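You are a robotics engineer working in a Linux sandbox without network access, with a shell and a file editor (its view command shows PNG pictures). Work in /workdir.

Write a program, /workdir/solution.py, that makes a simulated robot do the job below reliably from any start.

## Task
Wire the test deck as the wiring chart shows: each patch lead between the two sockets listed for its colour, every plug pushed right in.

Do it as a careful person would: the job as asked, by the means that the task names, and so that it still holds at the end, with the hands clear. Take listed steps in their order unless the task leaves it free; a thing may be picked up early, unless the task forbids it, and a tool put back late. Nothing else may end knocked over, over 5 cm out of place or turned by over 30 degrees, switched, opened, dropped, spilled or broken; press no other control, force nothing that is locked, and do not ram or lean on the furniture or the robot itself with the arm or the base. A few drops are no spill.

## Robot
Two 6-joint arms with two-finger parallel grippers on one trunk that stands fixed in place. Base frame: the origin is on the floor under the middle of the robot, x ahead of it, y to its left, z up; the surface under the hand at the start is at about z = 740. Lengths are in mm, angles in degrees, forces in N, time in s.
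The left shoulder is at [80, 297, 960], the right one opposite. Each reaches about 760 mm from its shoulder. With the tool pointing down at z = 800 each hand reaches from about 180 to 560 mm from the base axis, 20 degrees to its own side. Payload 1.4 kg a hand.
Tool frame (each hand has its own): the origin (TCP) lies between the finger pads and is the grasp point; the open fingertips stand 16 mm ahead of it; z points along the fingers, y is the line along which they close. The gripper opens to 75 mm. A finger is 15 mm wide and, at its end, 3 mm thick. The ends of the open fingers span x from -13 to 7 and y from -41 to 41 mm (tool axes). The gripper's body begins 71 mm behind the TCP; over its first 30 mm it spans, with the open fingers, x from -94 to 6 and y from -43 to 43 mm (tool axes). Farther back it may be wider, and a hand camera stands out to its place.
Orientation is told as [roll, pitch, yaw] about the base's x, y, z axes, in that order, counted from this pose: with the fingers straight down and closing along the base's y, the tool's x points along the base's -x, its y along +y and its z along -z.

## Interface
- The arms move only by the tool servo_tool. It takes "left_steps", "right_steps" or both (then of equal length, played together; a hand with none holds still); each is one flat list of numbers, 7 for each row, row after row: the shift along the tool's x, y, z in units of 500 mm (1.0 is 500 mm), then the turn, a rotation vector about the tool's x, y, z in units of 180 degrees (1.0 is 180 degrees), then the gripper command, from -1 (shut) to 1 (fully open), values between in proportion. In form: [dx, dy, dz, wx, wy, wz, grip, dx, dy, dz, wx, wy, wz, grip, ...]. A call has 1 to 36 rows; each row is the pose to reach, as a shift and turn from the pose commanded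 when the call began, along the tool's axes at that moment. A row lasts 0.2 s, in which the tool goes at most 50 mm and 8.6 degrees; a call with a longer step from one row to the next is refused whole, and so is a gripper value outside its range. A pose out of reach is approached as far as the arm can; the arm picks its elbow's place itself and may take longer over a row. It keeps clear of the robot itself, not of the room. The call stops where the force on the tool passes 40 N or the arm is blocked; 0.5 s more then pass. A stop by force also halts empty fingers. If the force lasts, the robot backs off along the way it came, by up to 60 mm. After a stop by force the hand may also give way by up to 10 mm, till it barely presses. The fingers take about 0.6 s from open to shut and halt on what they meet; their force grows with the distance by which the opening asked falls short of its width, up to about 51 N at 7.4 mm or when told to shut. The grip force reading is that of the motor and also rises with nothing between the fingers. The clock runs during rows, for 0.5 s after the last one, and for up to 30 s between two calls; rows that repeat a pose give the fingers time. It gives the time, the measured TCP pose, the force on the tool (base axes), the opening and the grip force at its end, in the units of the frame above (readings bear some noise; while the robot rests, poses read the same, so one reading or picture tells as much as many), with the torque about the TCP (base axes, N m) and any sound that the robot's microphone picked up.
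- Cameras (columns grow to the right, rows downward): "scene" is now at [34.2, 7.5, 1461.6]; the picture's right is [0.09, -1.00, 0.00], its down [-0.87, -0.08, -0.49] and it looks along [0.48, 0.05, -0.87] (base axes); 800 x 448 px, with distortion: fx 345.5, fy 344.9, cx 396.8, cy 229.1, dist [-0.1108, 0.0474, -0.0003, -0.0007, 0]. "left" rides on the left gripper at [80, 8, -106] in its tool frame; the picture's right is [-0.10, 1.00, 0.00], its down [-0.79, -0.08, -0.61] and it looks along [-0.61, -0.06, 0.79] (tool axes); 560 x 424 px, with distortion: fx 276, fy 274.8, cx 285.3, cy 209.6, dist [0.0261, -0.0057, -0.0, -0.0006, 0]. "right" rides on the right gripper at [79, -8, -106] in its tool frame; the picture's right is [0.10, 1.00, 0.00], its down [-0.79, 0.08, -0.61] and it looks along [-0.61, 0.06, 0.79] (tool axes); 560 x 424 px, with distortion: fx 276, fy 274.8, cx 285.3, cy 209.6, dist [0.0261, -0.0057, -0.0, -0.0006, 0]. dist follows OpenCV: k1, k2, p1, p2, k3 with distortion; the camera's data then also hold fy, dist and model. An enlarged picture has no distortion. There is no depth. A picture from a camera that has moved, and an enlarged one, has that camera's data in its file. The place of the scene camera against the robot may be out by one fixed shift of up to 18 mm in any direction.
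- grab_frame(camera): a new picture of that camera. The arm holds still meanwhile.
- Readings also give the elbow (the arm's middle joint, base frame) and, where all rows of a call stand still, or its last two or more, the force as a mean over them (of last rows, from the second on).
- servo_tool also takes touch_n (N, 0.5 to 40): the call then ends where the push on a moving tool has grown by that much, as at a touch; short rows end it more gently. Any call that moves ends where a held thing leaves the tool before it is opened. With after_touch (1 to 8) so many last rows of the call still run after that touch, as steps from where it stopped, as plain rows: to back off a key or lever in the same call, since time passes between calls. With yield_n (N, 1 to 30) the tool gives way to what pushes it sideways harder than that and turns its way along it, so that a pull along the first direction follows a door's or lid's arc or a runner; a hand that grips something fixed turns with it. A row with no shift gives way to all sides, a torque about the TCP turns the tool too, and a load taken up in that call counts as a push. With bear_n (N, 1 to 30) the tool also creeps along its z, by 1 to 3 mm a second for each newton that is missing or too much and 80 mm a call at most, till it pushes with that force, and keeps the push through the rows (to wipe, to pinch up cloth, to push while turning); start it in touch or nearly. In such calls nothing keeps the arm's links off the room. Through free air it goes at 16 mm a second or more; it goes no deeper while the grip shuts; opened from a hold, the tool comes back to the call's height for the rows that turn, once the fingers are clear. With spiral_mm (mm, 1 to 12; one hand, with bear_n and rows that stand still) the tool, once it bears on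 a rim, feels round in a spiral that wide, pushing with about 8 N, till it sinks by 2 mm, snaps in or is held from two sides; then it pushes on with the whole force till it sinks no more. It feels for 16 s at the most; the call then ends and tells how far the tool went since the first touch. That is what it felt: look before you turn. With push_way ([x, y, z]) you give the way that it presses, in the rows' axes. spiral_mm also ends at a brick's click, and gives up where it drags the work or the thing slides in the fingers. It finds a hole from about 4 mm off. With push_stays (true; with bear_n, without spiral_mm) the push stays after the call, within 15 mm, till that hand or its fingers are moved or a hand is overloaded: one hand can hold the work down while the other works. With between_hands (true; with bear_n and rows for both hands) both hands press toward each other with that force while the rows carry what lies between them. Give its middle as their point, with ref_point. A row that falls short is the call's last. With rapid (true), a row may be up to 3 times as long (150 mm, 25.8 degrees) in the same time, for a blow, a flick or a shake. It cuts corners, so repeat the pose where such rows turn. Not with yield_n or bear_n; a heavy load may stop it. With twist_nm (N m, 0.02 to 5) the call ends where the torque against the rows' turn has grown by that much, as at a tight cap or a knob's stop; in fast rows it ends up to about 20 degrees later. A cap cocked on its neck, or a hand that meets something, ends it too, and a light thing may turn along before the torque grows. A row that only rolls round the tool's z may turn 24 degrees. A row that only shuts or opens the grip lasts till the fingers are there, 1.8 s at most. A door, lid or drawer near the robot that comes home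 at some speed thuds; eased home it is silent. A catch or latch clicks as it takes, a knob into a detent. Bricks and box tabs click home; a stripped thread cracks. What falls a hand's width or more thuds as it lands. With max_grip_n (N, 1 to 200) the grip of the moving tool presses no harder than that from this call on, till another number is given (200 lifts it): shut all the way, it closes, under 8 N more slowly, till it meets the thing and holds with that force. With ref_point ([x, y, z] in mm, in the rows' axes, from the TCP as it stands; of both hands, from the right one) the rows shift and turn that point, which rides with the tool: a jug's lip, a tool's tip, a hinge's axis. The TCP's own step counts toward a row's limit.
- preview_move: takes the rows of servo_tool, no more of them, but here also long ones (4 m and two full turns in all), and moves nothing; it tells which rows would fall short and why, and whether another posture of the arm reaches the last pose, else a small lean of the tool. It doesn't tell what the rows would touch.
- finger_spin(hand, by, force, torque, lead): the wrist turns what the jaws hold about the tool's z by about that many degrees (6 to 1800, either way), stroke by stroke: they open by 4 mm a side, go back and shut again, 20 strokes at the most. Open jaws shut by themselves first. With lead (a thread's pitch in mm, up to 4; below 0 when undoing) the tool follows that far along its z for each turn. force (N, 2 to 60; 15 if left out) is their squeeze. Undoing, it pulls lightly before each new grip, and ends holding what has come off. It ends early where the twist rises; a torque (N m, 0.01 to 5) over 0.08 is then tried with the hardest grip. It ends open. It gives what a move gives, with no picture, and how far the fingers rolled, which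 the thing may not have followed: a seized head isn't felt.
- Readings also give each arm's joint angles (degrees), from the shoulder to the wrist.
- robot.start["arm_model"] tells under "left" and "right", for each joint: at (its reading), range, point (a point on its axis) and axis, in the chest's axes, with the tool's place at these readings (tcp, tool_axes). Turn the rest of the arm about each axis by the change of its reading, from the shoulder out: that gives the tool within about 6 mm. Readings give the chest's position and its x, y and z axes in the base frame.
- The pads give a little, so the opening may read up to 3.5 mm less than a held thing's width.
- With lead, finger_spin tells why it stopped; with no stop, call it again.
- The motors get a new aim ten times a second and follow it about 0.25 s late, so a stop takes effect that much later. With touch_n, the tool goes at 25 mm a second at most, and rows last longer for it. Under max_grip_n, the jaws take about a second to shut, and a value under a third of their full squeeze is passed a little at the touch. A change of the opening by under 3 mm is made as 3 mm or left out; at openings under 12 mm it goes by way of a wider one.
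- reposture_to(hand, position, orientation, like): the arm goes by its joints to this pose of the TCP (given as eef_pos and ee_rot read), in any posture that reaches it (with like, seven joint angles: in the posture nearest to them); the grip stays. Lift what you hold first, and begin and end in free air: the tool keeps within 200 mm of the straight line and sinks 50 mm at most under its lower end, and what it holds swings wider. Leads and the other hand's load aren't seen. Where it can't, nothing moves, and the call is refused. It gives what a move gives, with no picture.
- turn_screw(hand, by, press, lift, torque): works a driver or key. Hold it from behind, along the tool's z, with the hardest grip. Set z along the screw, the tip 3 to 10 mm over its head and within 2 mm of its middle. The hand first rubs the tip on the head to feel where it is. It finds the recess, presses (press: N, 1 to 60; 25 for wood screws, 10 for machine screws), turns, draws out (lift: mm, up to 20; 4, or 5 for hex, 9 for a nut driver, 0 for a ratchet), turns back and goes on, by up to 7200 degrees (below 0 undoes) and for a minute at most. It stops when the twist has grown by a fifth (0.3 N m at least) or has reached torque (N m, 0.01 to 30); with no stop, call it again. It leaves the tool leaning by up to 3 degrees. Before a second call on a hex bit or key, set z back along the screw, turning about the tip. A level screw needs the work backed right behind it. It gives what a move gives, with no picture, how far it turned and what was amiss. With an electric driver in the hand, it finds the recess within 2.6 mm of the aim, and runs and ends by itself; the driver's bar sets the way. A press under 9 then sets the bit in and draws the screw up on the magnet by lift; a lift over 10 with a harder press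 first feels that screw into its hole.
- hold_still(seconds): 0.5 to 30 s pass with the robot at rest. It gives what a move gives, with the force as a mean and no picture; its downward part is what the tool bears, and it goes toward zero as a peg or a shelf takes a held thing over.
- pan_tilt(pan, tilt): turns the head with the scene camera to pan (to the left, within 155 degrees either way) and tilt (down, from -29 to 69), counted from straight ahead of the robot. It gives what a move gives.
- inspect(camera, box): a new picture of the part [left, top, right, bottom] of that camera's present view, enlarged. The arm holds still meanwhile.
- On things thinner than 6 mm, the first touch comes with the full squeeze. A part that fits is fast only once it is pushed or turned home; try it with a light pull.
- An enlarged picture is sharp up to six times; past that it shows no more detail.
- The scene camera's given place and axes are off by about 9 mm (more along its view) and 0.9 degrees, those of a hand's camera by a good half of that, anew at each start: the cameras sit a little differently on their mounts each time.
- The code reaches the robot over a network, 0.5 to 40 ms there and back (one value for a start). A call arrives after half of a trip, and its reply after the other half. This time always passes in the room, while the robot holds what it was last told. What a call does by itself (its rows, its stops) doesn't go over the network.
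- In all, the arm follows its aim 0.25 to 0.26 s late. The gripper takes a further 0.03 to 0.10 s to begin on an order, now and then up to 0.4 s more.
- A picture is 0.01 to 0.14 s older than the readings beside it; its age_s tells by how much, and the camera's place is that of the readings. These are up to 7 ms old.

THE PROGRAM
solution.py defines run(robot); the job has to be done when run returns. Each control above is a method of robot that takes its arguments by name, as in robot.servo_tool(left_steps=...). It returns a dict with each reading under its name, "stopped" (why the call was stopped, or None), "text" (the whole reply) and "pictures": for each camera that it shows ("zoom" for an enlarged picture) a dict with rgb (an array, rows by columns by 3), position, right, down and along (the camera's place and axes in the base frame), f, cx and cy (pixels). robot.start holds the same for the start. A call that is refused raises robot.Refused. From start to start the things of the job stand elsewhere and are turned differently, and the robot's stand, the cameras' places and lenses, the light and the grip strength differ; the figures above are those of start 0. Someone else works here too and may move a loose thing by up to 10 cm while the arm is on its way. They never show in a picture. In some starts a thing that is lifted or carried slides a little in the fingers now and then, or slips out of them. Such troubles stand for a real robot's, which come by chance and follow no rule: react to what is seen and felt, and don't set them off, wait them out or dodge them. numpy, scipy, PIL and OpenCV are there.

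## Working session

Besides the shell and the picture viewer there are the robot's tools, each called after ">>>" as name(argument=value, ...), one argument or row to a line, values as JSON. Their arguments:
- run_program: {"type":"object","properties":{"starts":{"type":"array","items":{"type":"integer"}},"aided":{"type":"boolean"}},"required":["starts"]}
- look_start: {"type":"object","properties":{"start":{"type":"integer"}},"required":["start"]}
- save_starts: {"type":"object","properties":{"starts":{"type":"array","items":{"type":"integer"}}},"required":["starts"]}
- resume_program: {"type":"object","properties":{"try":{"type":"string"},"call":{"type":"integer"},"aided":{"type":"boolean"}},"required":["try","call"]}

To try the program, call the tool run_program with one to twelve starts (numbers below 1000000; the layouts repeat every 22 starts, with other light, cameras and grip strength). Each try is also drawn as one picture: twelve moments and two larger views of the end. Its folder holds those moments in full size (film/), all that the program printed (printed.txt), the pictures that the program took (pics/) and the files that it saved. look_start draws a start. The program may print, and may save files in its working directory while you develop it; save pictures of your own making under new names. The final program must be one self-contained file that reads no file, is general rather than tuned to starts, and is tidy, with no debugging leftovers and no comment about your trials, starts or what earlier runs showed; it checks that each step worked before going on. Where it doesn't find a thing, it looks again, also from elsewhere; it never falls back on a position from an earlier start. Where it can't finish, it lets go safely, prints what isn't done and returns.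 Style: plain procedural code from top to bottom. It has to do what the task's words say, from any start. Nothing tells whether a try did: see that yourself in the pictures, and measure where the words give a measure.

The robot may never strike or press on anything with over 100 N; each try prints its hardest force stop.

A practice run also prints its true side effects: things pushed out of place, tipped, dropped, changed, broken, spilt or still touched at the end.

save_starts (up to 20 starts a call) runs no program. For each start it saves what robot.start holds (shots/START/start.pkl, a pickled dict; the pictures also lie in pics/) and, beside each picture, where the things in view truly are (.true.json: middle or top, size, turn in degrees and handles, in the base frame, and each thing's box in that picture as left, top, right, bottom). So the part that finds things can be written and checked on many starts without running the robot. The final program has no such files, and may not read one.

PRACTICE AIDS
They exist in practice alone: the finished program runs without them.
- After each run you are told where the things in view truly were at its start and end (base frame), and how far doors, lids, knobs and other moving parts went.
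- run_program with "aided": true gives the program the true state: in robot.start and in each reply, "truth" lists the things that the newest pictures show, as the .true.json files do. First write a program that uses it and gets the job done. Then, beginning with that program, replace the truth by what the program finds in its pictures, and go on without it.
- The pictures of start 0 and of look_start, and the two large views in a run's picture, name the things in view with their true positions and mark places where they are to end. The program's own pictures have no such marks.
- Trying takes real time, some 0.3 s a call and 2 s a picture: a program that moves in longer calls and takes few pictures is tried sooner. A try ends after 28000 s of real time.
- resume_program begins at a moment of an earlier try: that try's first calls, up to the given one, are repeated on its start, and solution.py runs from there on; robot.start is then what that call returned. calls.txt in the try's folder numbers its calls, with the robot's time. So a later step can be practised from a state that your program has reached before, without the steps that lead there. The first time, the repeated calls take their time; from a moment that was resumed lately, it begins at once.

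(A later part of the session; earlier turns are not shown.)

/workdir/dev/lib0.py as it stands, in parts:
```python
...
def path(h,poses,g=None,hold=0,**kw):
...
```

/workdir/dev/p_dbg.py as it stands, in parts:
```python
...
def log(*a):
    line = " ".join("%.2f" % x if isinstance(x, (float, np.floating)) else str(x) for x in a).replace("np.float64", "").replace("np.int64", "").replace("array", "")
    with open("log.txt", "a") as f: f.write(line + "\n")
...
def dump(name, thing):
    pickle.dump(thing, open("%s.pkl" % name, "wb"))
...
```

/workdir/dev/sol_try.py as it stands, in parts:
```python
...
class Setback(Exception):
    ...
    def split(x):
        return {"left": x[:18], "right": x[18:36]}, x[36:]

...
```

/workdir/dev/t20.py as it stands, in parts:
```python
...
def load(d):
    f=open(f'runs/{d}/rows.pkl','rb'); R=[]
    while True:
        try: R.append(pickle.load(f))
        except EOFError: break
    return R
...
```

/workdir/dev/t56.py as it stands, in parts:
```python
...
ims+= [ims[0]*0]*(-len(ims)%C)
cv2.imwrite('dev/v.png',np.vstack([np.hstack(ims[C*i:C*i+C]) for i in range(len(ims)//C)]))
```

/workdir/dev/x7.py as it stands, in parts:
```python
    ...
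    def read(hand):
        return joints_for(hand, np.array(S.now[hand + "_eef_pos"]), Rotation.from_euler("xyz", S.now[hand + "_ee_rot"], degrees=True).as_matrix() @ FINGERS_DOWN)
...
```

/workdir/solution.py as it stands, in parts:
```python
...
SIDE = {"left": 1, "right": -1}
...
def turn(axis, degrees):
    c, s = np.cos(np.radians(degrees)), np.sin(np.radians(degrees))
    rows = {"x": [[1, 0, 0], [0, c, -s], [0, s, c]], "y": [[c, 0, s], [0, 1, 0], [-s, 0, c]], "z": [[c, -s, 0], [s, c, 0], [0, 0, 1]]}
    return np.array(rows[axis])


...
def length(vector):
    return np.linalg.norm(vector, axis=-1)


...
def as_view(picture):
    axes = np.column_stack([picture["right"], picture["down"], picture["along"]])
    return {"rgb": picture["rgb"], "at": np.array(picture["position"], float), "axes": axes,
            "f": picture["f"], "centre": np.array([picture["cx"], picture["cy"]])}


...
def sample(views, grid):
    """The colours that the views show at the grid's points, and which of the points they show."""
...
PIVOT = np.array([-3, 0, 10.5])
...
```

View /workdir/runs/042_start121/film.png

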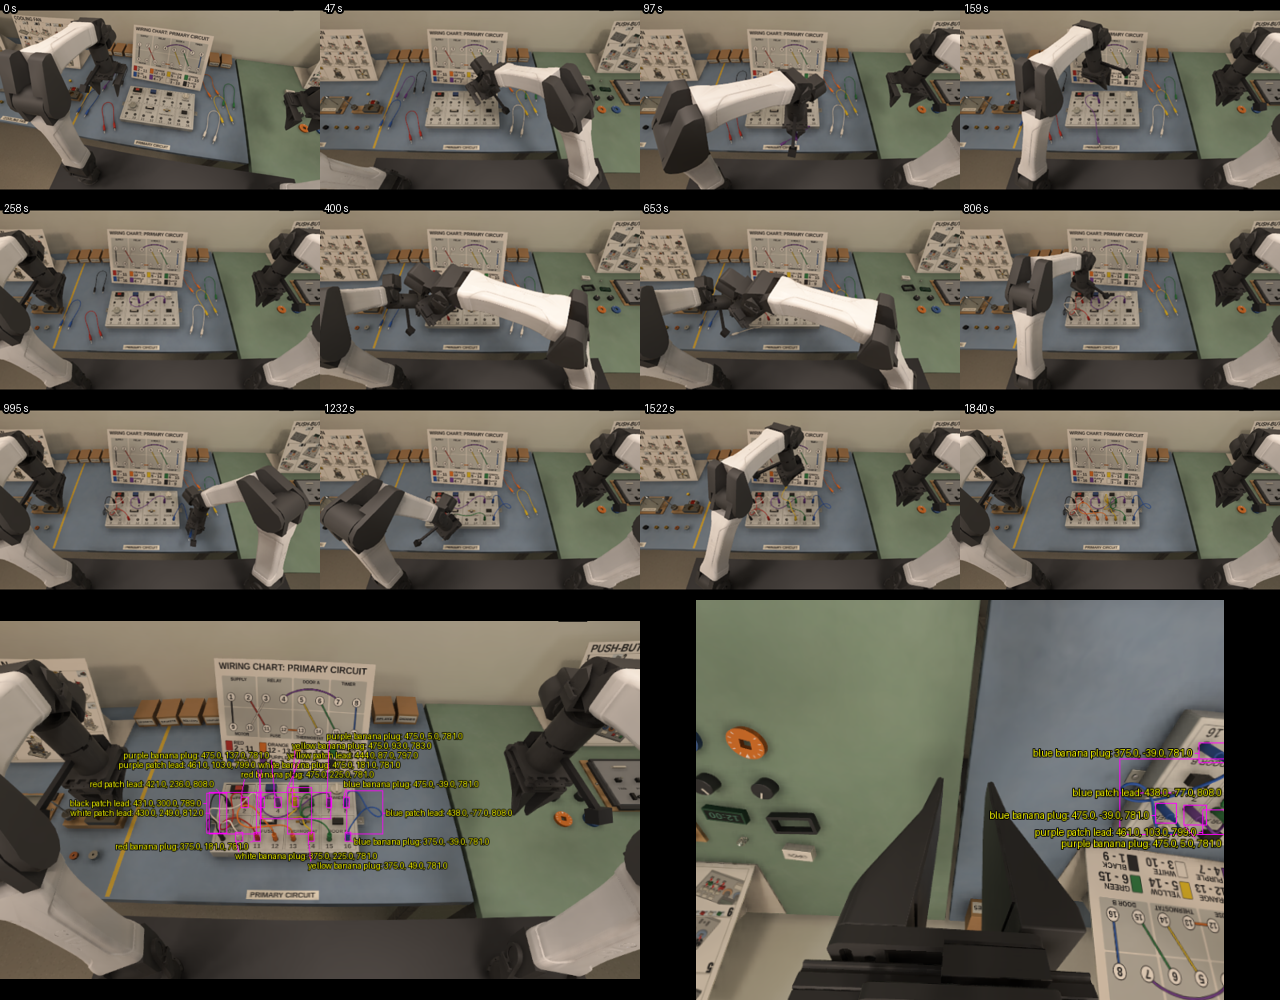

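```bash
cd /workdir; cat > dev/t58.py <<'E'
import glob,json,os,sys,cv2,numpy as np,pickle
def zooms(d): return sorted(glob.glob(d+'/pics/*_zoom.png'),key=lambda f:int(os.path.basename(f).split('_')[0]))
def seats(d):
    L=[l.split() for l in open(d+'/calls.txt')]
    t=[float(l[1]) for l in L]; dur=np.diff([0]+t)
    idx=[i for i,l in enumerate(L) if l[3]=='inspect']; z=zooms(d); assert len(z)==len(idx)
    out=[]
    for i,f in zip(idx,z):
        j=json.load(open(f[:-4]+'.json'))
        if abs(j['cy']-365)<25 and 800<j['f']<920 and L[i-1][3]=='servo_tool' and j['position'][2]<1000:
            k=i-1
            while L[k][3]=='servo_tool': k-=1
            out.append(dict(call=i+1,f=f,before=dur[k+1:i].round(1),after=dur[i+1:i+5].round(1),t=t[i]))
    return out
if __name__=='__main__':
    for d in sorted(glob.glob('runs/042_*')):
        s=seats(d); print(d,len(s),[ (e['call'],list(e['after'])) for e in s if e['after'][0]>1.6])
    for e in seats('runs/042_start121'): print(e['call'],e['t'],e['before'],e['after'])
E
python3 dev/t58.py | sed 's/np.float64//g'
```

```text
runs/042_start112 17 [(334, [(2.1), (2.0), (1.9), (3.0)]), (758, [(1.9), (2.1), (2.5), (0.1)]), (873, [(1.9), (2.2), (3.1), (0.1)]), (936, [(1.9), (2.1), (3.0), (0.0)])]
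runs/042_start113 19 [(183, [(1.9), (2.1), (2.8), (0.0)]), (407, [(2.0), (2.0), (1.9), (1.9)]), (614, [(1.9), (2.1), (2.5), (0.1)]), (659, [(1.9), (2.2), (2.7), (0.0)]), (726, [(1.9), (2.1), (2.8), (0.0)]), (822, [(1.9), (2.1), (3.2), (0.0)]), (872, [(2.0), (2.0), (1.9), (3.9)]), (891, [(2.1), (1.9), (2.1), (3.0)]), (911, [(1.9), (2.1), (3.4), (0.0)])]
runs/042_start114 17 [(652, [(1.9), (2.1), (2.7), (0.0)]), (702, [(1.9), (2.1), (1.2), (3.1)]), (754, [(1.9), (2.1), (2.9), (0.0)])]
runs/042_start115 16 [(277, [(1.8), (2.2), (2.1), (0.0)]), (385, [(1.9), (2.1), (2.5), (0.0)]), (435, [(1.9), (2.2), (2.3), (0.0)]), (512, [(1.8), (2.1), (2.2), (0.0)])]
runs/042_start116 18 [(219, [(2.0), (1.9), (1.9), (1.4)]), (340, [(1.8), (2.2), (2.9), (0.0)]), (509, [(1.8), (2.2), (2.5), (0.0)]), (589, [(1.8), (2.2), (2.7), (0.0)]), (726, [(1.8), (2.1), (2.4), (0.0)]), (796, [(1.8), (2.2), (1.7), (0.0)]), (845, [(1.9), (2.1), (2.3), (0.0)]), (930, [(1.9), (2.1), (1.9), (0.0)]), (980, [(1.9), (2.1), (2.3), (0.0)]), (1058, [(1.9), (2.2), (2.1), (0.0)]), (1107, [(1.9), (2.1), (2.5), (0.0)])]
runs/042_start117 17 [(236, [(2.3), (2.2), (3.3), (0.1)]), (348, [(1.9), (2.1), (2.6), (0.0)]), (454, [(2.1), (1.9), (2.0), (1.3)])]
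runs/042_start118 18 [(155, [(2.1), (1.9), (2.2), (3.7)]), (594, [(1.9), (2.1), (2.6), (0.0)]), (629, [(1.9), (2.2), (2.5), (0.0)]), (803, [(1.7), (2.1), (2.4), (0.0)]), (944, [(1.9), (2.1), (2.2), (0.0)]), (987, [(1.8), (2.2), (2.5), (0.0)]), (1039, [(1.9), (2.1), (2.3), (0.1)])]
runs/042_start119 16 [(262, [(1.8), (2.1), (2.4), (0.0)]), (458, [(1.9), (2.1), (2.5), (0.0)]), (504, [(1.9), (2.1), (1.1), (2.9)]), (650, [(1.9), (2.1), (2.4), (0.0)]), (712, [(1.9), (2.1), (2.1), (0.0)]), (758, [(1.9), (2.1), (2.5), (0.0)]), (809, [(1.9), (2.1), (2.4), (0.0)]), (858, [(1.9), (2.1), (1.1), (2.9)]), (921, [(1.8), (2.2), (2.5), (0.0)]), (971, [(1.9), (2.1), (2.9), (0.0)])]
runs/042_start120 16 []
runs/042_start121 16 []
runs/042_start122 16 []
runs/042_start123 18 [(115, [(1.9), (2.1), (2.4), (0.0)]), (161, [(1.9), (2.2), (2.5), (0.0)]), (214, [(1.9), (2.1), (2.7), (0.1)]), (262, [(1.9), (2.1), (2.8), (0.0)]), (339, [(2.0), (2.0), (1.3), (2.8)]), (362, [(2.1), (1.9), (2.0), (1.1)]), (382, [(1.7), (2.1), (2.4), (0.0)]), (428, [(2.3), (2.1), (3.0), (0.0)]), (1035, [(1.7), (2.1), (3.2), (0.0)])]
114 155.5 [1.1 2.5 2.5 3.4 2.7 2.7 2.8 2.7] [1.5 2.1 2.5 0.1]
165 251.4 [1.1 2.6 2.5 2.6 3.3 7.5 2.7 2.8 2.7 2.7] [1.5 2.1 3.4 0. ]
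216 340.7 [1.  2.5 3.4 2.7 2.7 2.7 2.8] [1.2 2.1 2.2 0. ]
266 430.1 [1.  2.6 2.5 3.3 2.7 2.8 2.7 2.7] [1.5 2.1 2.3 0.1]
327 526.4 [1.2 2.6 3.3 2.7 2.8 2.7 2.7] [1.5 2.1 1.7 0.1]
370 602.9 [1.2 2.6 3.3 2.7 2.7 2.8 2.7] [1.4 2.2 2.3 0. ]
426 708.1 [1.2 2.6 3.3 2.7 2.7 2.8 2.7] [1.4 2.2 1.9 0. ]
482 828.1 [1.1 2.5 2.5 2.6 3.3 7.5 2.8 2.7 2.7 2.7] [1.5 2.1 2.4 0. ]
571 983.4 [1.3 2.5 2.5 2.5 3.4 2.7 2.7 2.7 2.8] [1.5 2.1 2.5 0. ]
618 1072.1 [1.2 2.5 2.6 2.5 3.3 2.8 2.7 4.3 2.7 2.8] [1.4 2.2 2.7 0. ]
702 1216.9 [1.1 2.5 2.5 3.4 2.7 2.7 2.7 2.8] [1.4 2.2 3.1 0. ]
745 1294.2 [1.1 2.5 2.5 3.4 2.7 2.7 2.7] [1.5 2.1 3.2 0. ]
838 1463.7 [1.  2.5 2.6 3.3 2.7 2.7 4.4 2.7 4.3 2.7 4.4 2.7 2.7] [1.5 2.1 2.9 0.1]
908 1619.4 [1.  6.3 2.6 2.5 3.3 7.6 2.7 2.7 4.4 2.7 2.7] [1.4 2.2 2.5 0. ]
990 1758.0 [1.  2.6 2.5 3.3 2.7 2.8 2.7] [1.5 2.1 2.3 0. ]
1033 1833.9 [1.  2.5 3.4 2.7 2.7 2.7 2.8] [1.4 2.1 2.8 0. ]
```

```bash
cd /workdir; cat > dev/t59.py <<'E'
exec(open('dev/t58.py').read().split("if __name__")[0])
def tile(e,tag):
    im=cv2.imread(e['f']); h,w=im.shape[:2]
    im=im[int(.38*h):int(.92*h),int(.31*w):int(.65*w)].astype(float)
    im=(255*(im/np.percentile(im,98)).clip(0,1)**0.7).astype(np.uint8); im=cv2.resize(im,(200,240),interpolation=cv2.INTER_CUBIC)
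    kept=e['after'][1]>2.05 and e['after'][2]!=1.9 or e['after'][3]<0.2
    cv2.putText(im,'%s:%d n%d'%(tag,e['call'],len(e['before'])),(2,14),0,.5,(0,0,255),2); return im
ims=[]
for n in sys.argv[1:]:
    s=[tile(e,n) for e in seats('runs/042_start'+n)]
    ims+=s+[s[0]*0]*(-len(s)%10)
cv2.imwrite('dev/v.png',np.vstack([np.hstack(ims[i:i+10]) for i in range(0,len(ims),10)]))
E
python3 dev/t59.py 121 122 123; cp dev/v.png dev/v1.png;  python3 dev/t59.py 118 119 120; cp dev/v.png dev/v2.png; python3 dev/t59.py 115 116 117; cp dev/v.png dev/v3.png; python3 dev/t59.py 112 113 114; cp dev/v.png dev/v4.png
```

```text
(no output)
```

View /workdir/dev/v1.png

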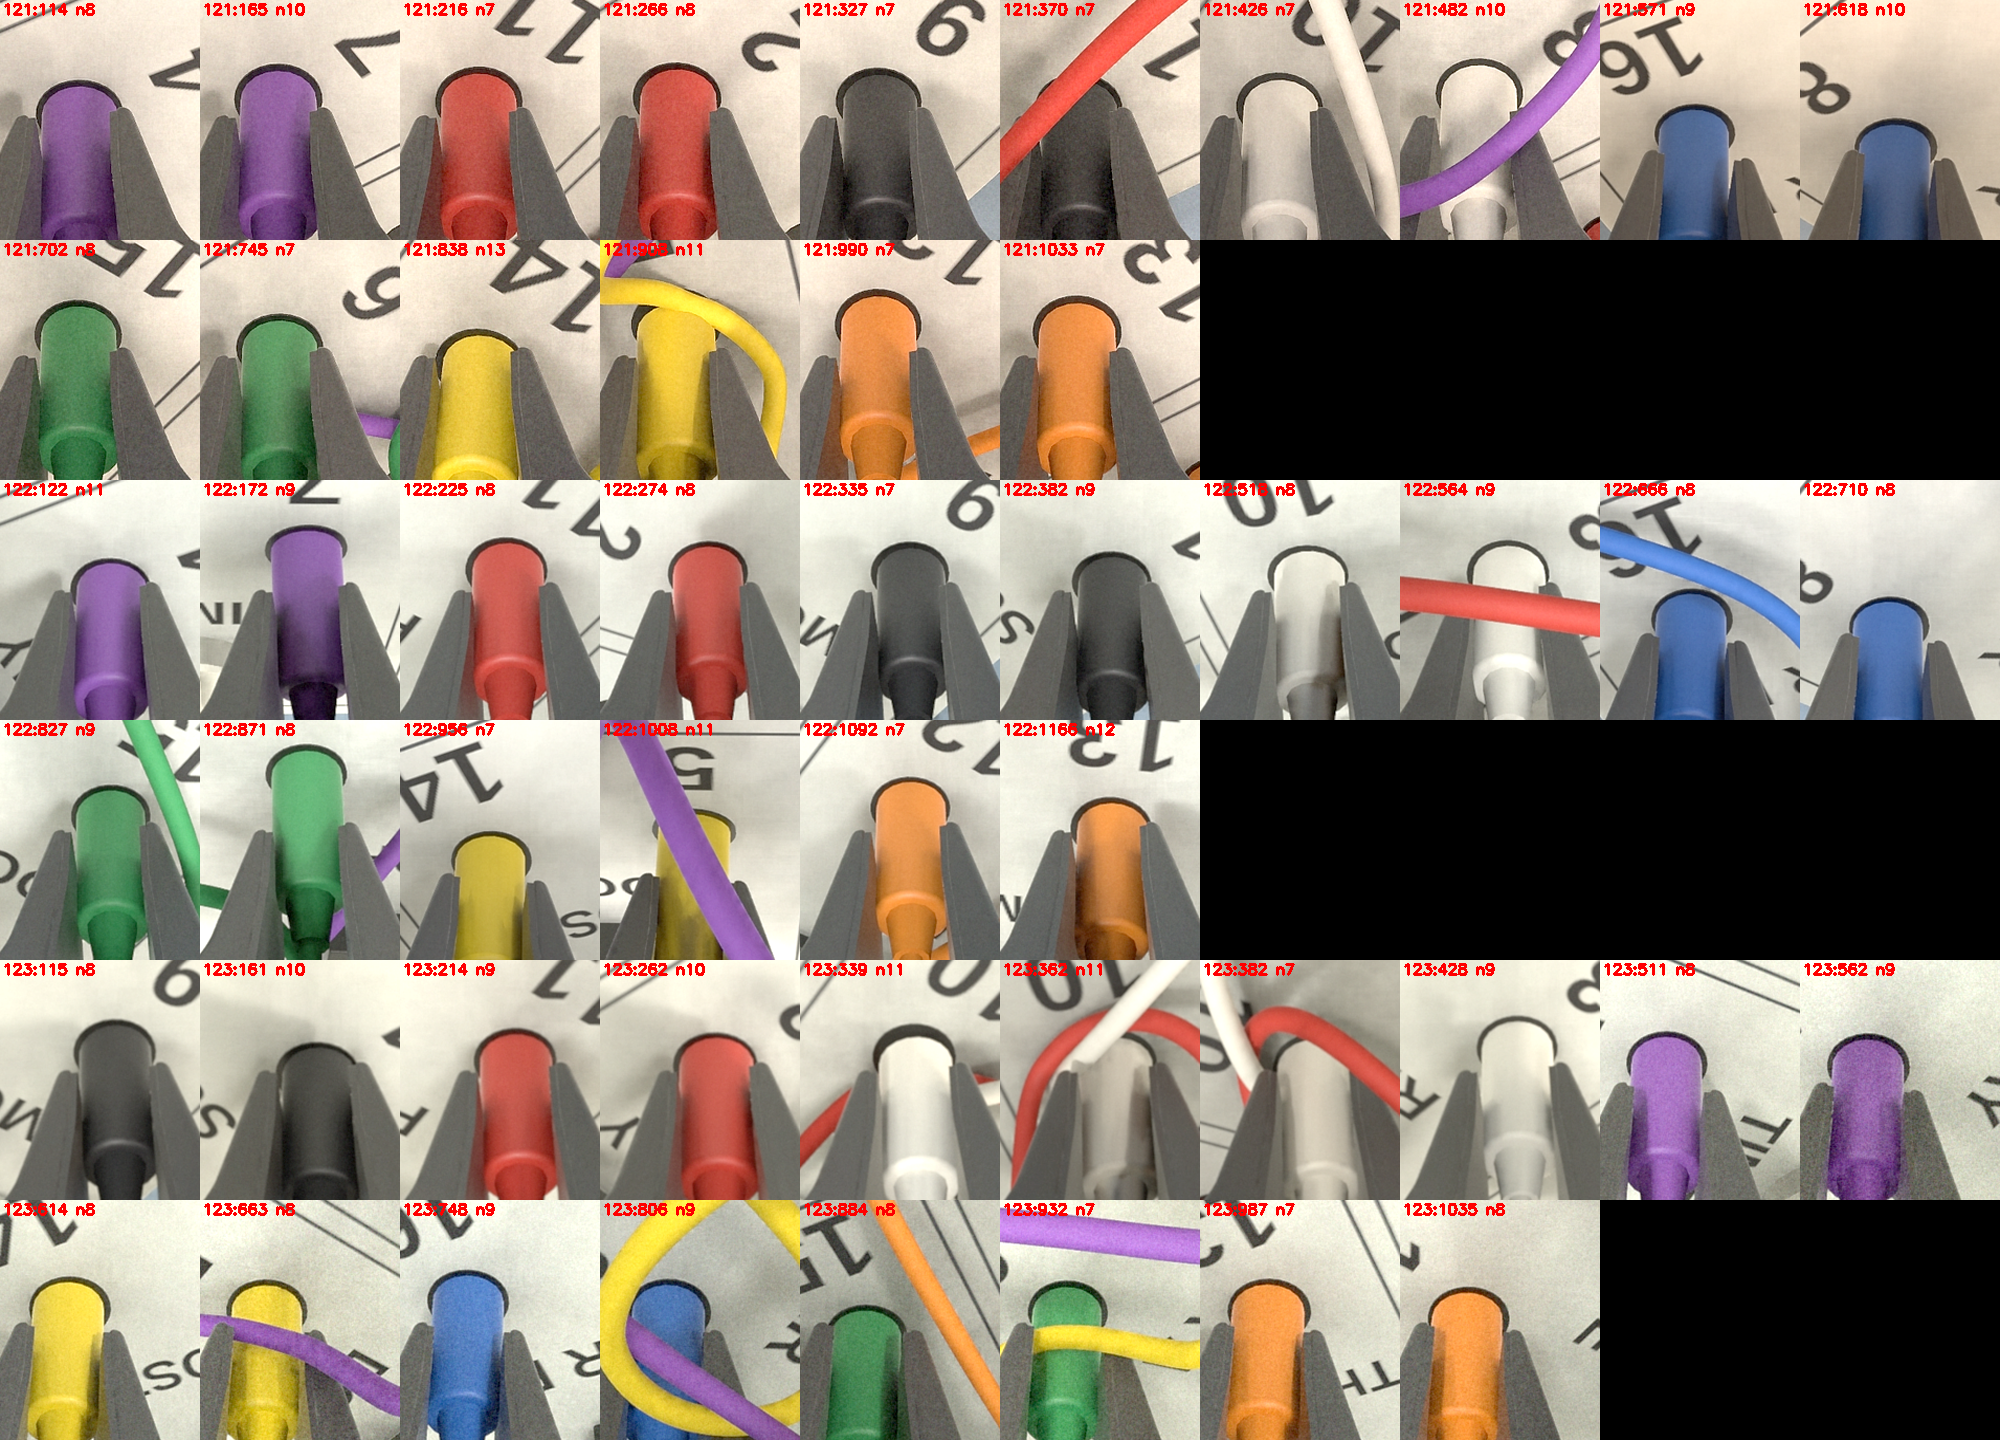

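View /workdir/dev/v2.png

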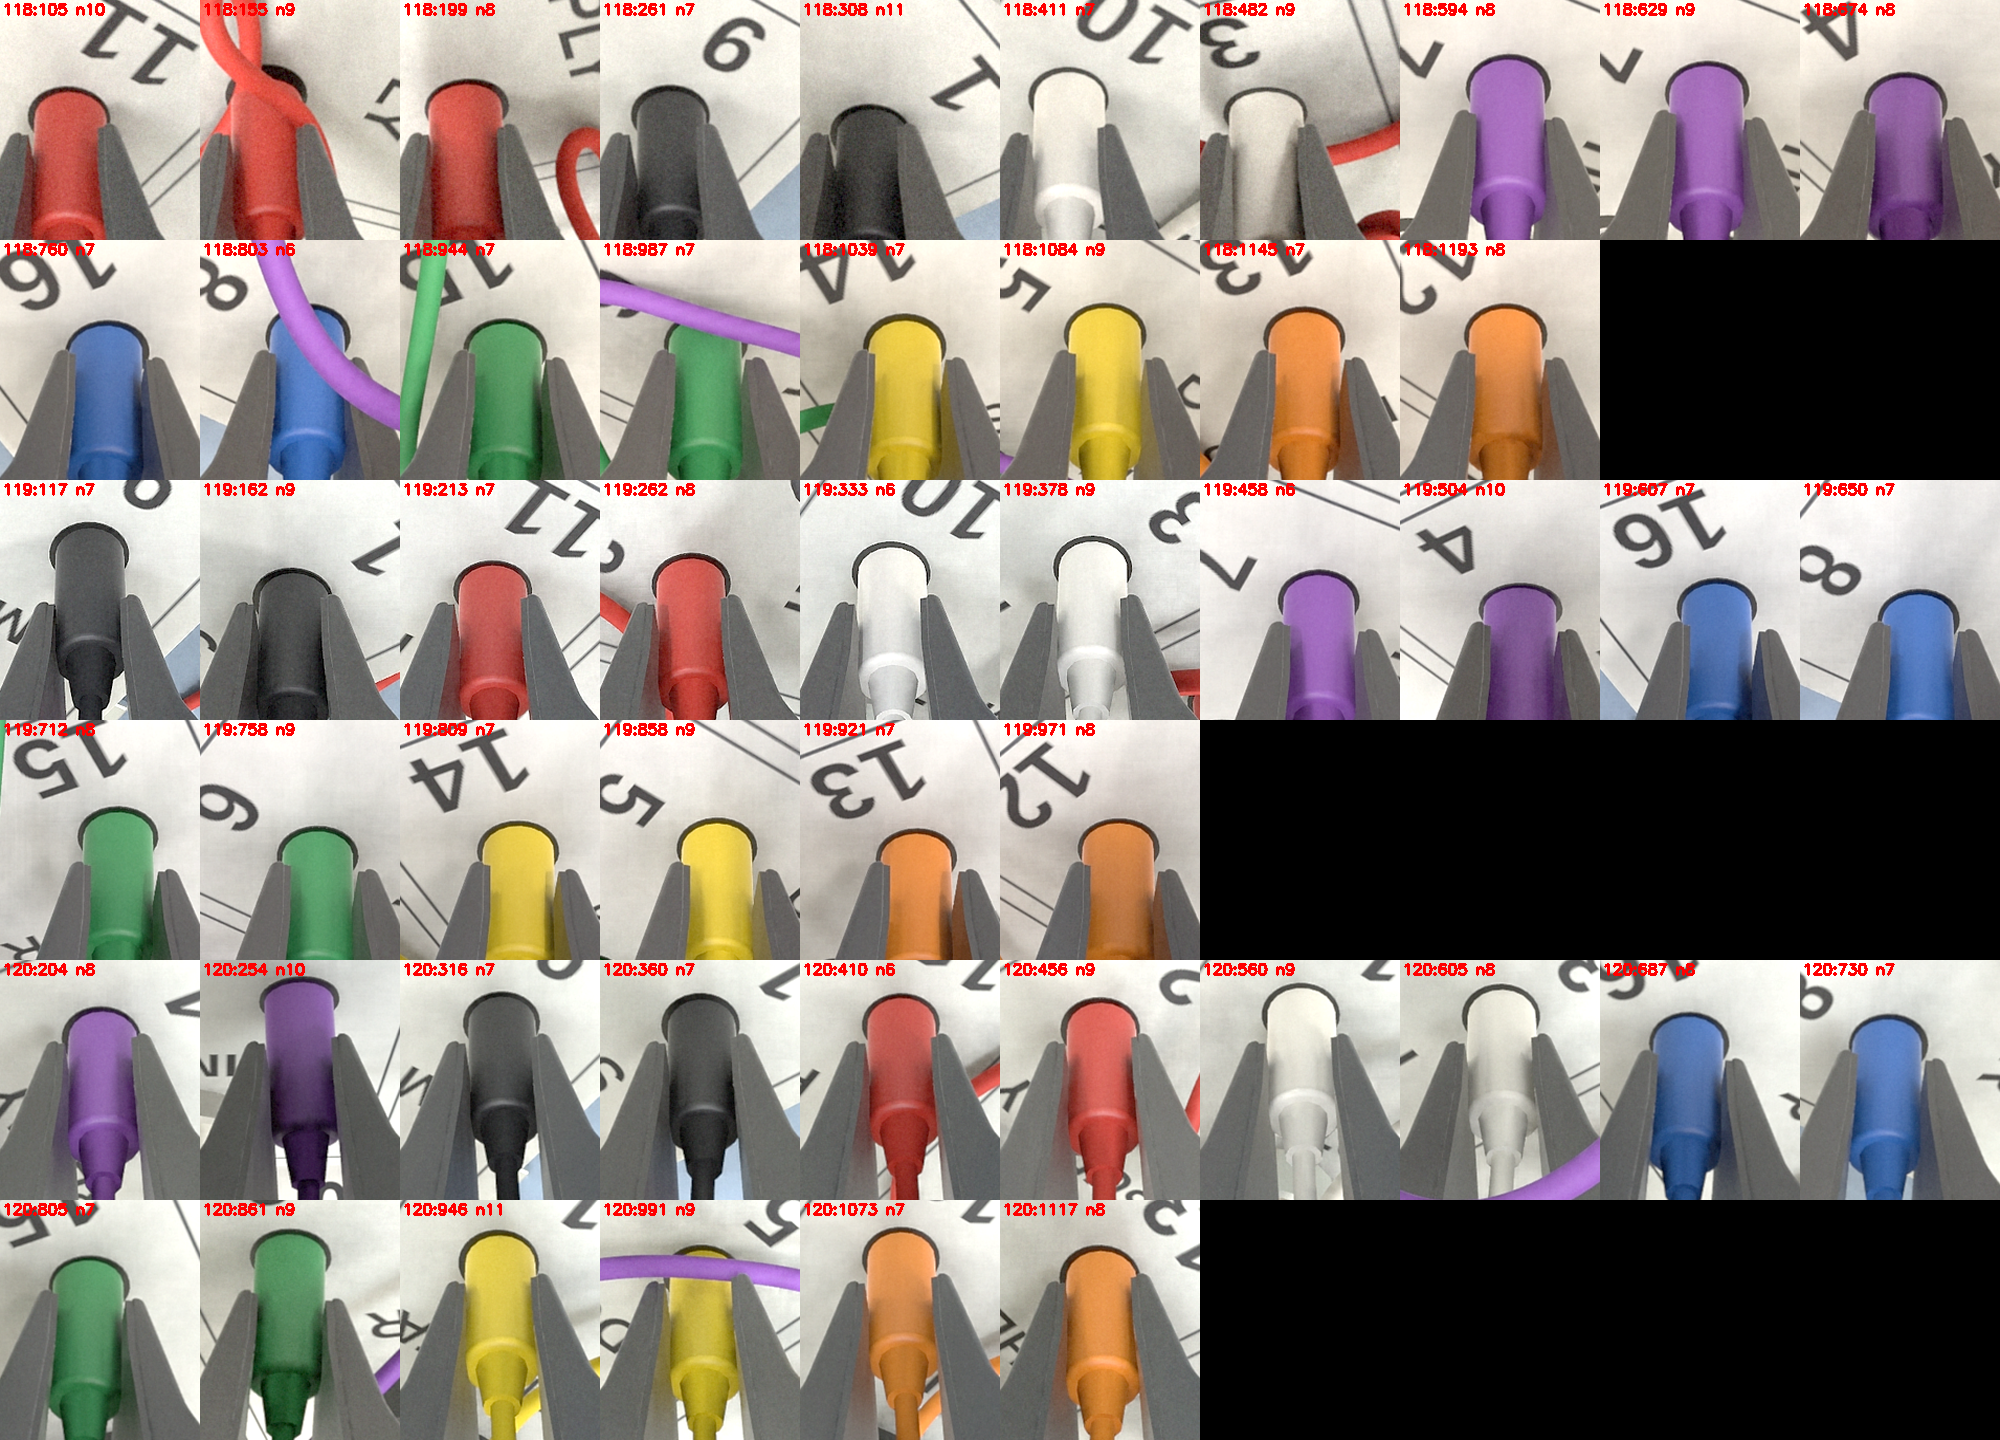

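View /workdir/dev/v3.png

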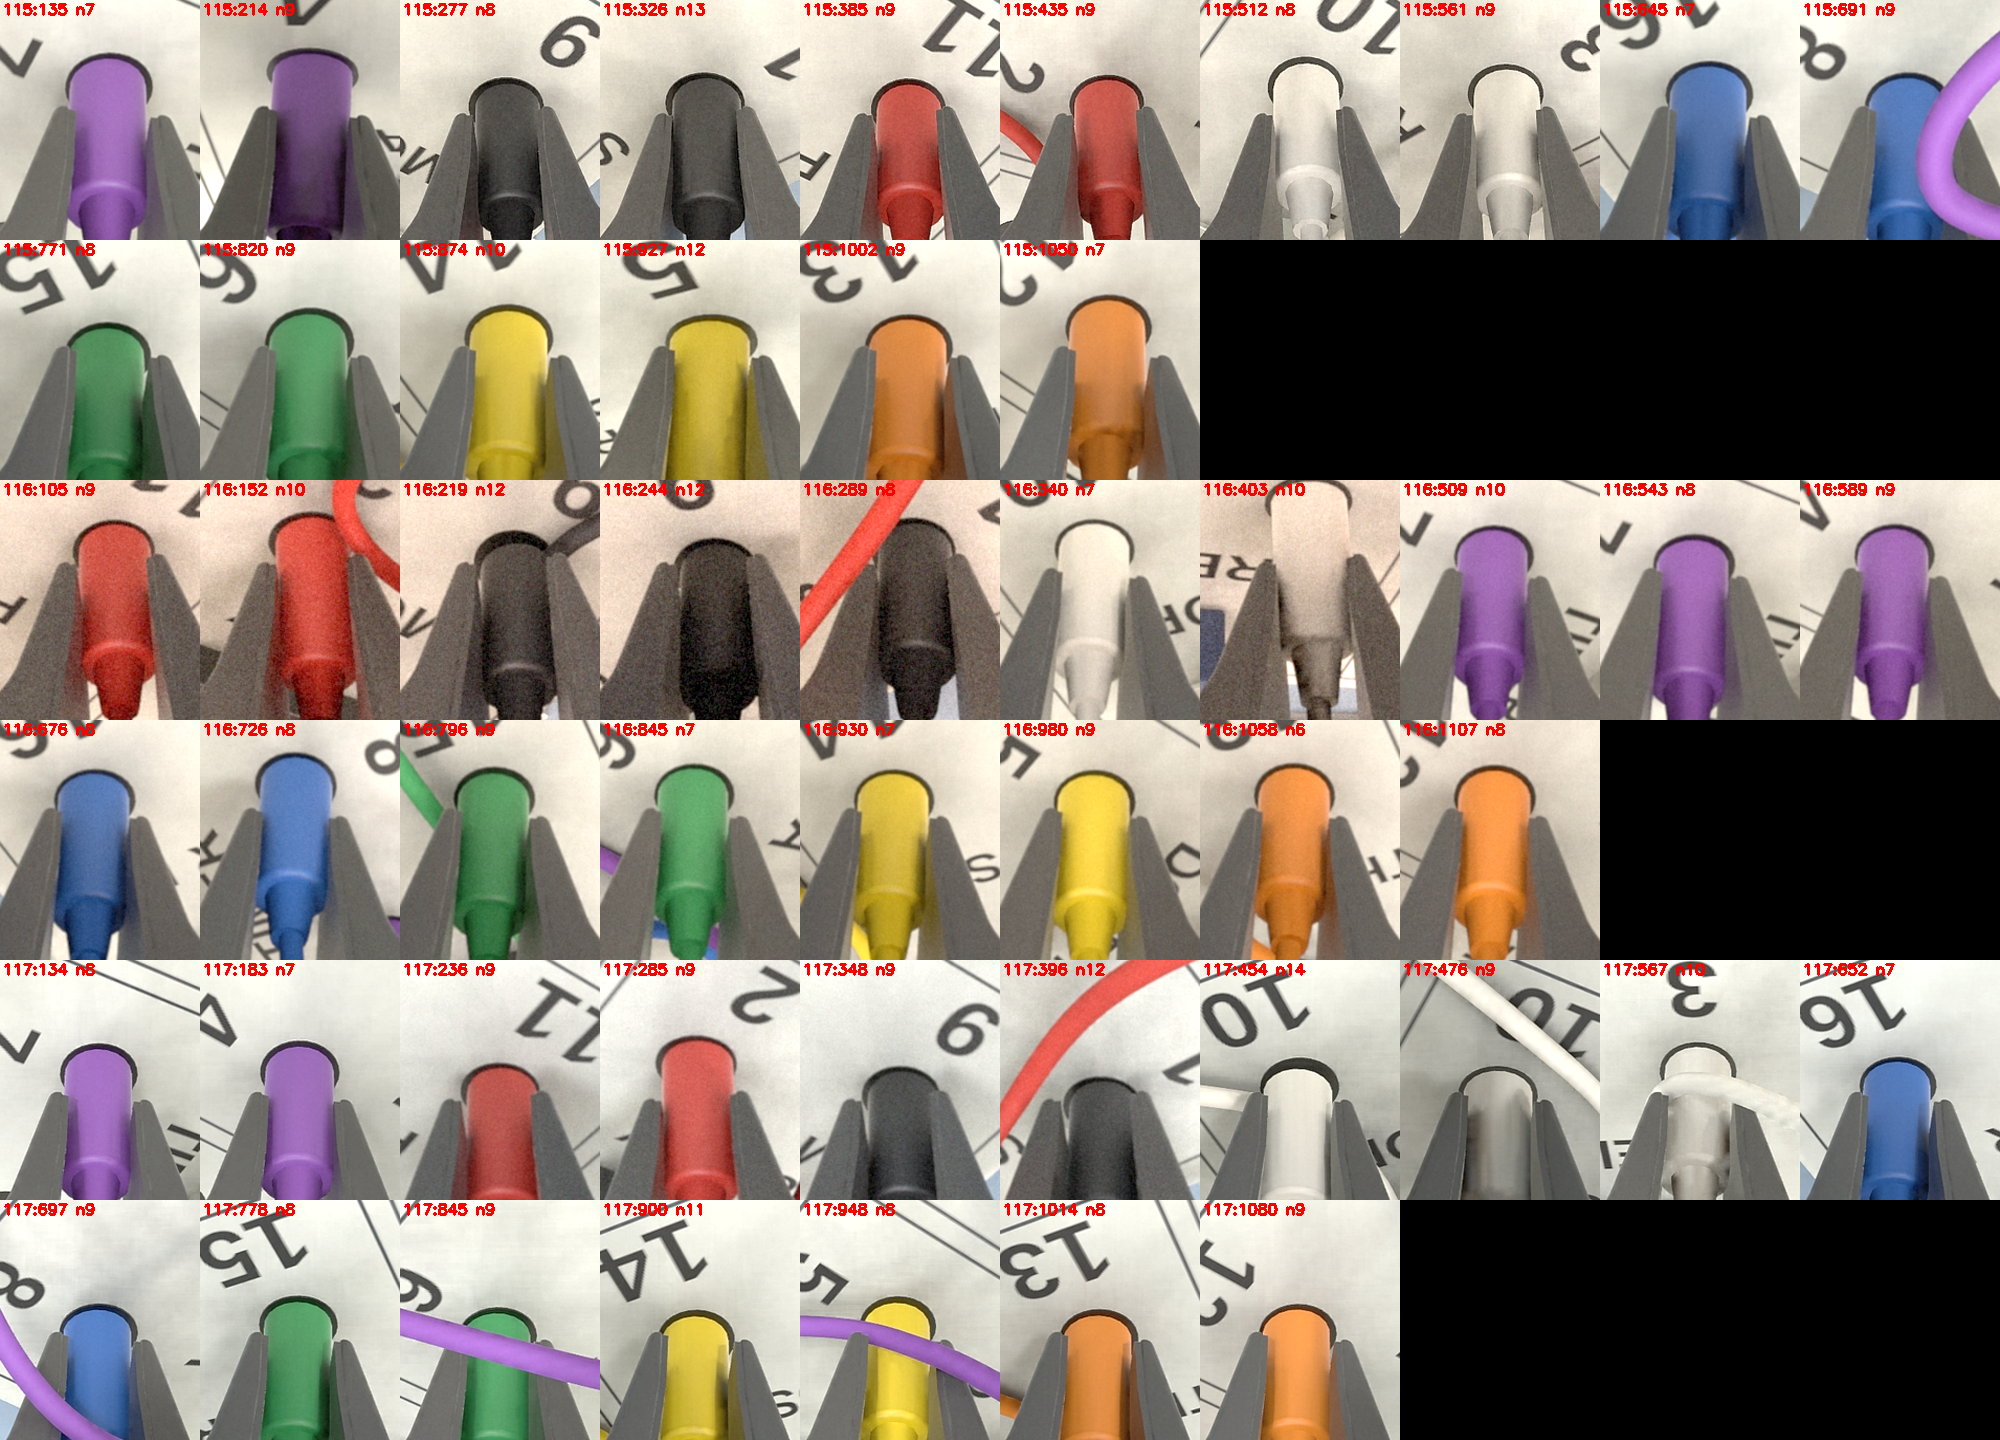

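View /workdir/dev/v4.png

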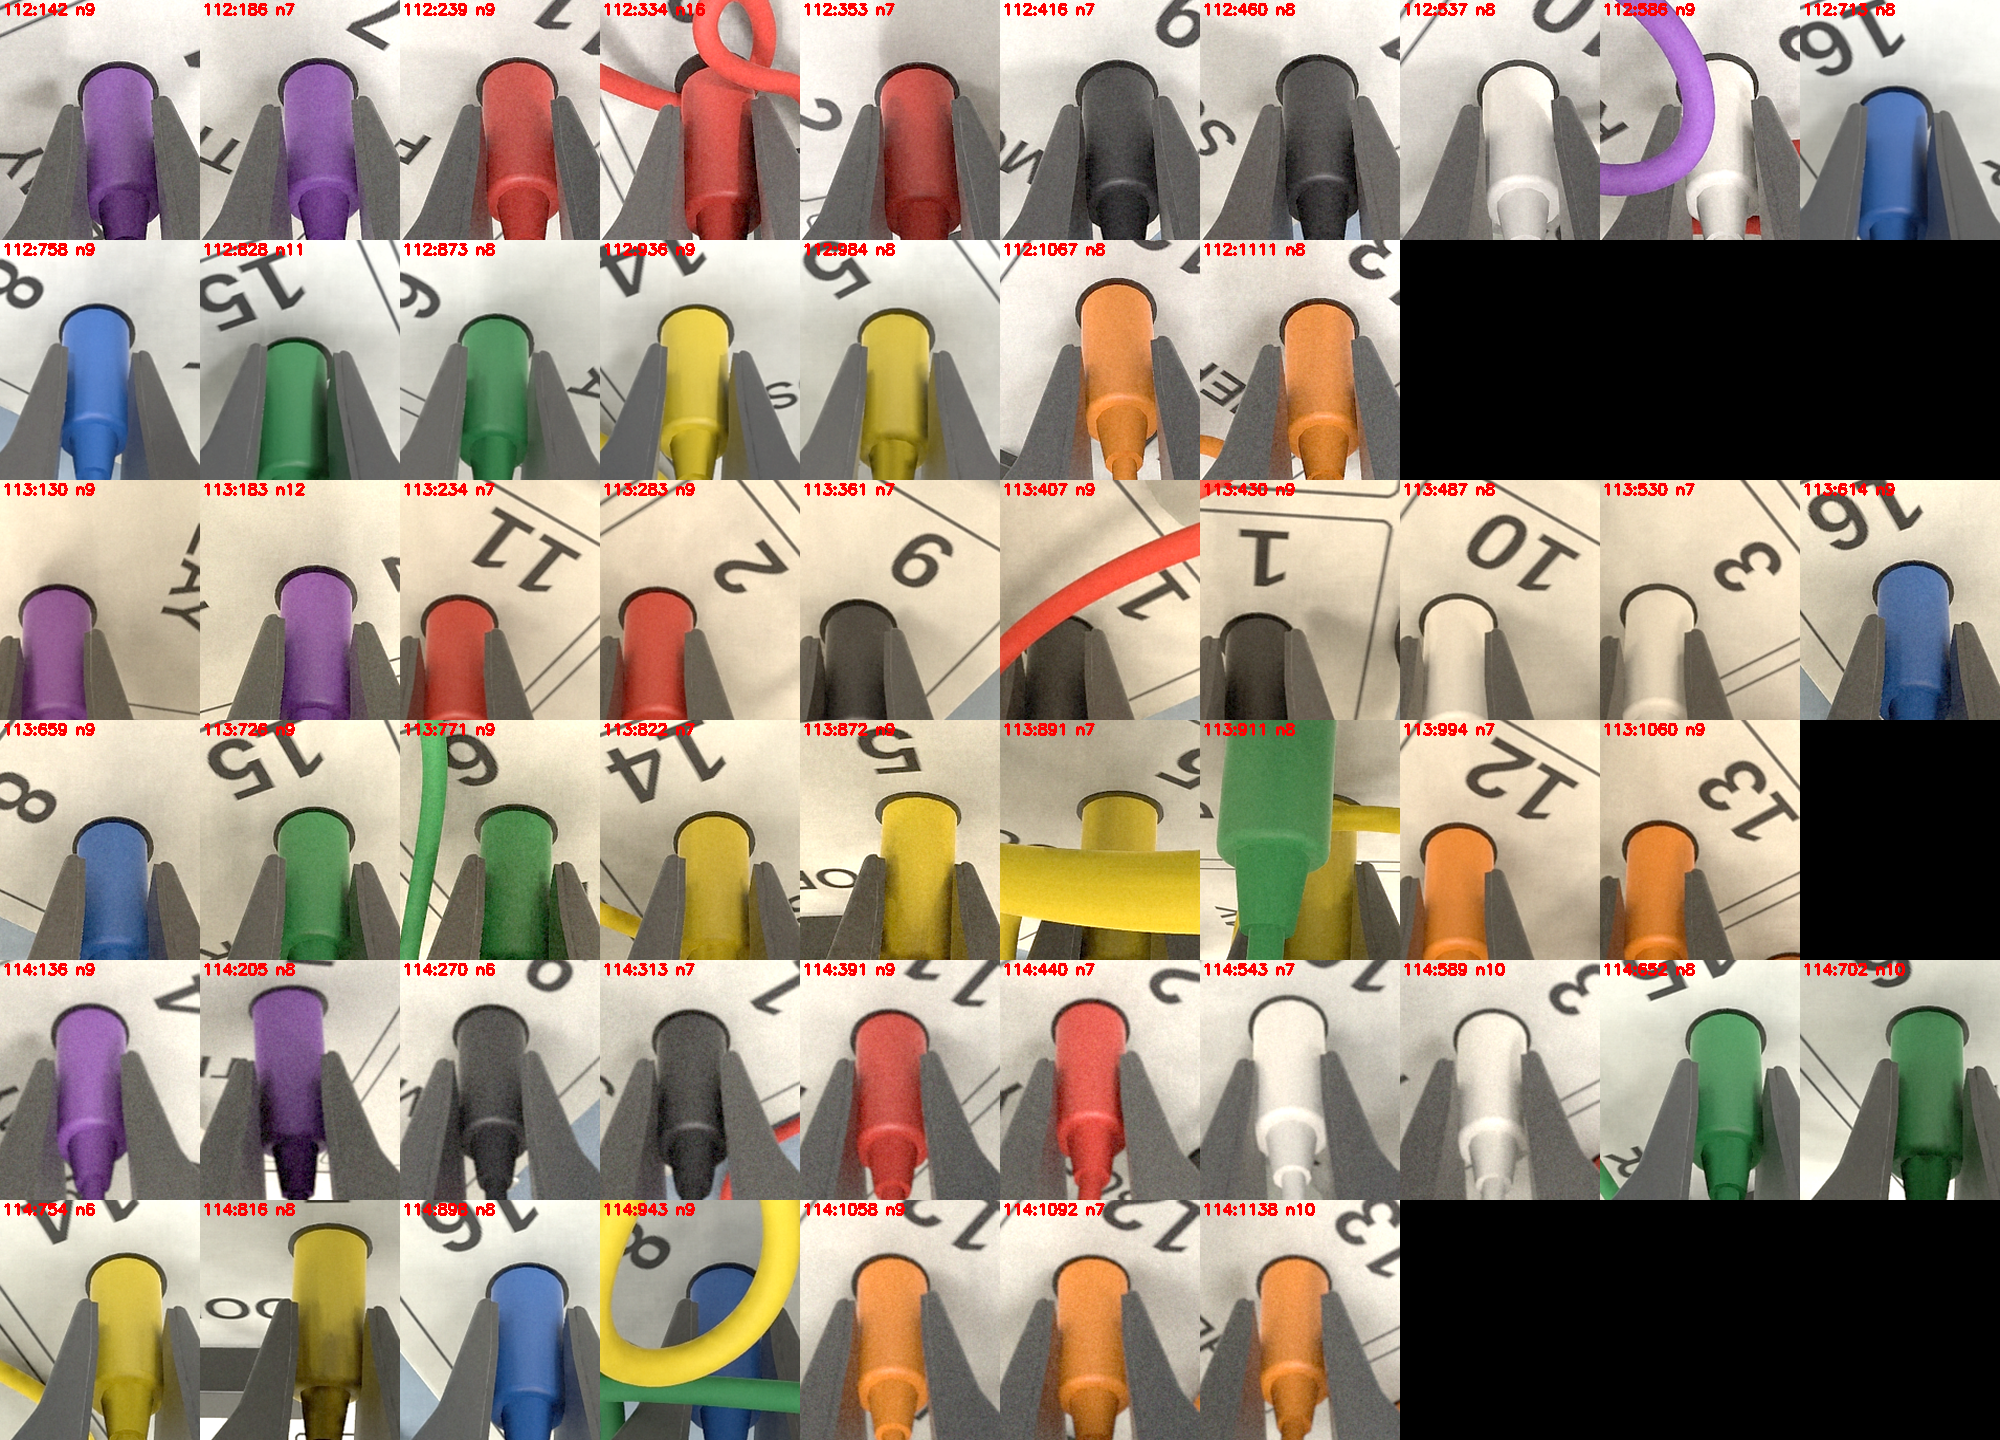

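```bash
cd /workdir; cat > dev/t60.py <<'E'
exec(open('dev/t58.py').read().split("if __name__")[0])
exec(open('solution.py').read())
st=pickle.load(open('runs/038_start84/st_orange_1139.pkl','rb')); M=st['mount']
def stage(b):
    b=list(b); k=len(b)
    while k>0 and not (3.2<=b[k-1]<=3.5 or b[k-1]>7): k-=1
    return len(b)-k-3
def measure(view,up):
    foot=PIVOT-18.5*up
    aside=np.cross(up,view["at"]-foot); slope=length(aside)/((view['at']-foot)@up)
    plane=np.array([np.cross(aside,up),aside])/length(aside)
    spokes=np.array([turn("z",a)[:2,0] for a in range(-60,61,5)])@plane
    centres=foot+np.array(list(product(np.arange(-14,14,0.15),np.arange(-8,8,0.15))))@plane
    rim,deck=(np.log(sample([view],centres[:,None]+r*spokes)[0]+8) for r in (6.3,7.3))
    contrast=(deck-rim).mean(2); best=np.sort(contrast)[:,:13].sum(1).argmax()
    radii=np.arange(0,8,0.1)
    return slope,contrast[best],np.log(sample([view],centres[best]+radii[:,None,None]*spokes)[0]+8)
def one(job):
    n,e=job
    j=json.load(open(e['f'][:-4]+'.json')); j['rgb']=cv2.imread(e['f'])[:,:,::-1].copy(); v=as_view(j)
    res=[]
    for h in SIDE:
        axes=v['axes']@M[h]['axes'].T
        res.append(measure({**v,'at':M[h]['at'],'axes':M[h]['axes']},axes[2]))
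    r=max(res,key=lambda r:np.sort(r[1])[:13].sum())
    return dict(name='%d:%d'%(n,e['call']),k=stage(e['before']),slope=r[0],contrast=r[1],prof=r[2],f=e['f'])
if __name__=='__main__':
    from multiprocessing import Pool
    jobs=[(n,e) for n in range(112,124) for e in seats('runs/042_start%d'%n)]
    R=Pool(2).map(one,jobs); pickle.dump(R,open('dev/flush3.pkl','wb'))
    for r in R:
        l=r['prof']; seen=r['contrast']>0.7
        thin=length(l[51]-l[25])<length(l[51]-l[63])
        d=l[63]-l[25]; t=((l[30:63]-l[25])*d).sum(2)/np.maximum((d*d).sum(1),1e-3); th=0.55+0.1*t.clip(0,1).sum(0)
        a,b=(seen&thin).mean(),(seen&~thin).mean()
        if a<0.95 or r['slope']>1.25 or r['name']=='116:244': print(r['name'],'k',r['k'],'slope %.2f thin %.2f broad %.2f th %.2f'%(r['slope'],a,b,np.median(th[8:17])))
    print(np.bincount([r['k'] for r in R]))
E
time python3 dev/t60.py
```

```text
112:334 k 6 slope 1.04 thin 0.00 broad 0.08 th 2.78
112:586 k 1 slope 0.88 thin 0.76 broad 0.00 th 1.35
112:828 k 4 slope 0.96 thin 0.84 broad 0.00 th 1.28
113:407 k 3 slope 0.93 thin 0.12 broad 0.00 th 2.19
113:771 k 2 slope 1.26 thin 1.00 broad 0.00 th 1.54
113:872 k 1 slope 1.78 thin 0.28 broad 0.72 th 1.80
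113:891 k 0 slope 2.06 thin 0.12 broad 0.88 th 1.87
113:911 k 0 slope 2.19 thin 0.20 broad 0.04 th 2.85
114:205 k 1 slope 1.72 thin 0.96 broad 0.00 th 1.25
114:816 k 0 slope 1.71 thin 1.00 broad 0.00 th 1.54
114:943 k 6 slope 0.93 thin 0.92 broad 0.00 th 1.20
115:214 k 1 slope 1.62 thin 0.80 broad 0.20 th 1.81
115:927 k 4 slope 1.33 thin 0.52 broad 0.44 th 1.84
116:152 k 3 slope 1.12 thin 0.84 broad 0.00 th 1.20
116:219 k 6 slope 0.82 thin 0.08 broad 0.88 th 2.72
116:244 k 4 slope 0.82 thin 0.96 broad 0.00 th 1.45
116:289 k 2 slope 0.84 thin 0.76 broad 0.00 th 0.94
116:403 k 1 slope 1.50 thin 0.08 broad 0.04 th 1.69
117:454 k 6 slope 0.94 thin 0.16 broad 0.84 th 2.28
118:155 k 2 slope 0.93 thin 0.04 broad 0.56 th 2.46
118:803 k 0 slope 0.94 thin 0.60 broad 0.00 th 2.00
118:987 k 1 slope 0.96 thin 0.08 broad 0.00 th 0.82
120:254 k 1 slope 1.54 thin 1.00 broad 0.00 th 1.24
120:991 k 2 slope 0.85 thin 0.52 broad 0.24 th 2.06
121:370 k 1 slope 0.97 thin 0.48 broad 0.08 th 2.22
121:426 k 1 slope 0.98 thin 0.52 broad 0.48 th 1.71
121:908 k 2 slope 1.08 thin 0.16 broad 0.00 th 1.52
122:172 k 1 slope 1.57 thin 1.00 broad 0.00 th 1.38
122:1008 k 1 slope 1.61 thin 0.32 broad 0.28 th 1.54
123:339 k 4 slope 0.89 thin 0.08 broad 0.92 th 2.68
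123:362 k 3 slope 0.95 thin 0.24 broad 0.00 th 1.10
123:382 k 0 slope 1.00 thin 0.00 broad 0.00 th 1.38
[ 20 134  24   9   9   2   6]
real	0m19.935s
user	0m34.622s
sys	0m3.924s
```

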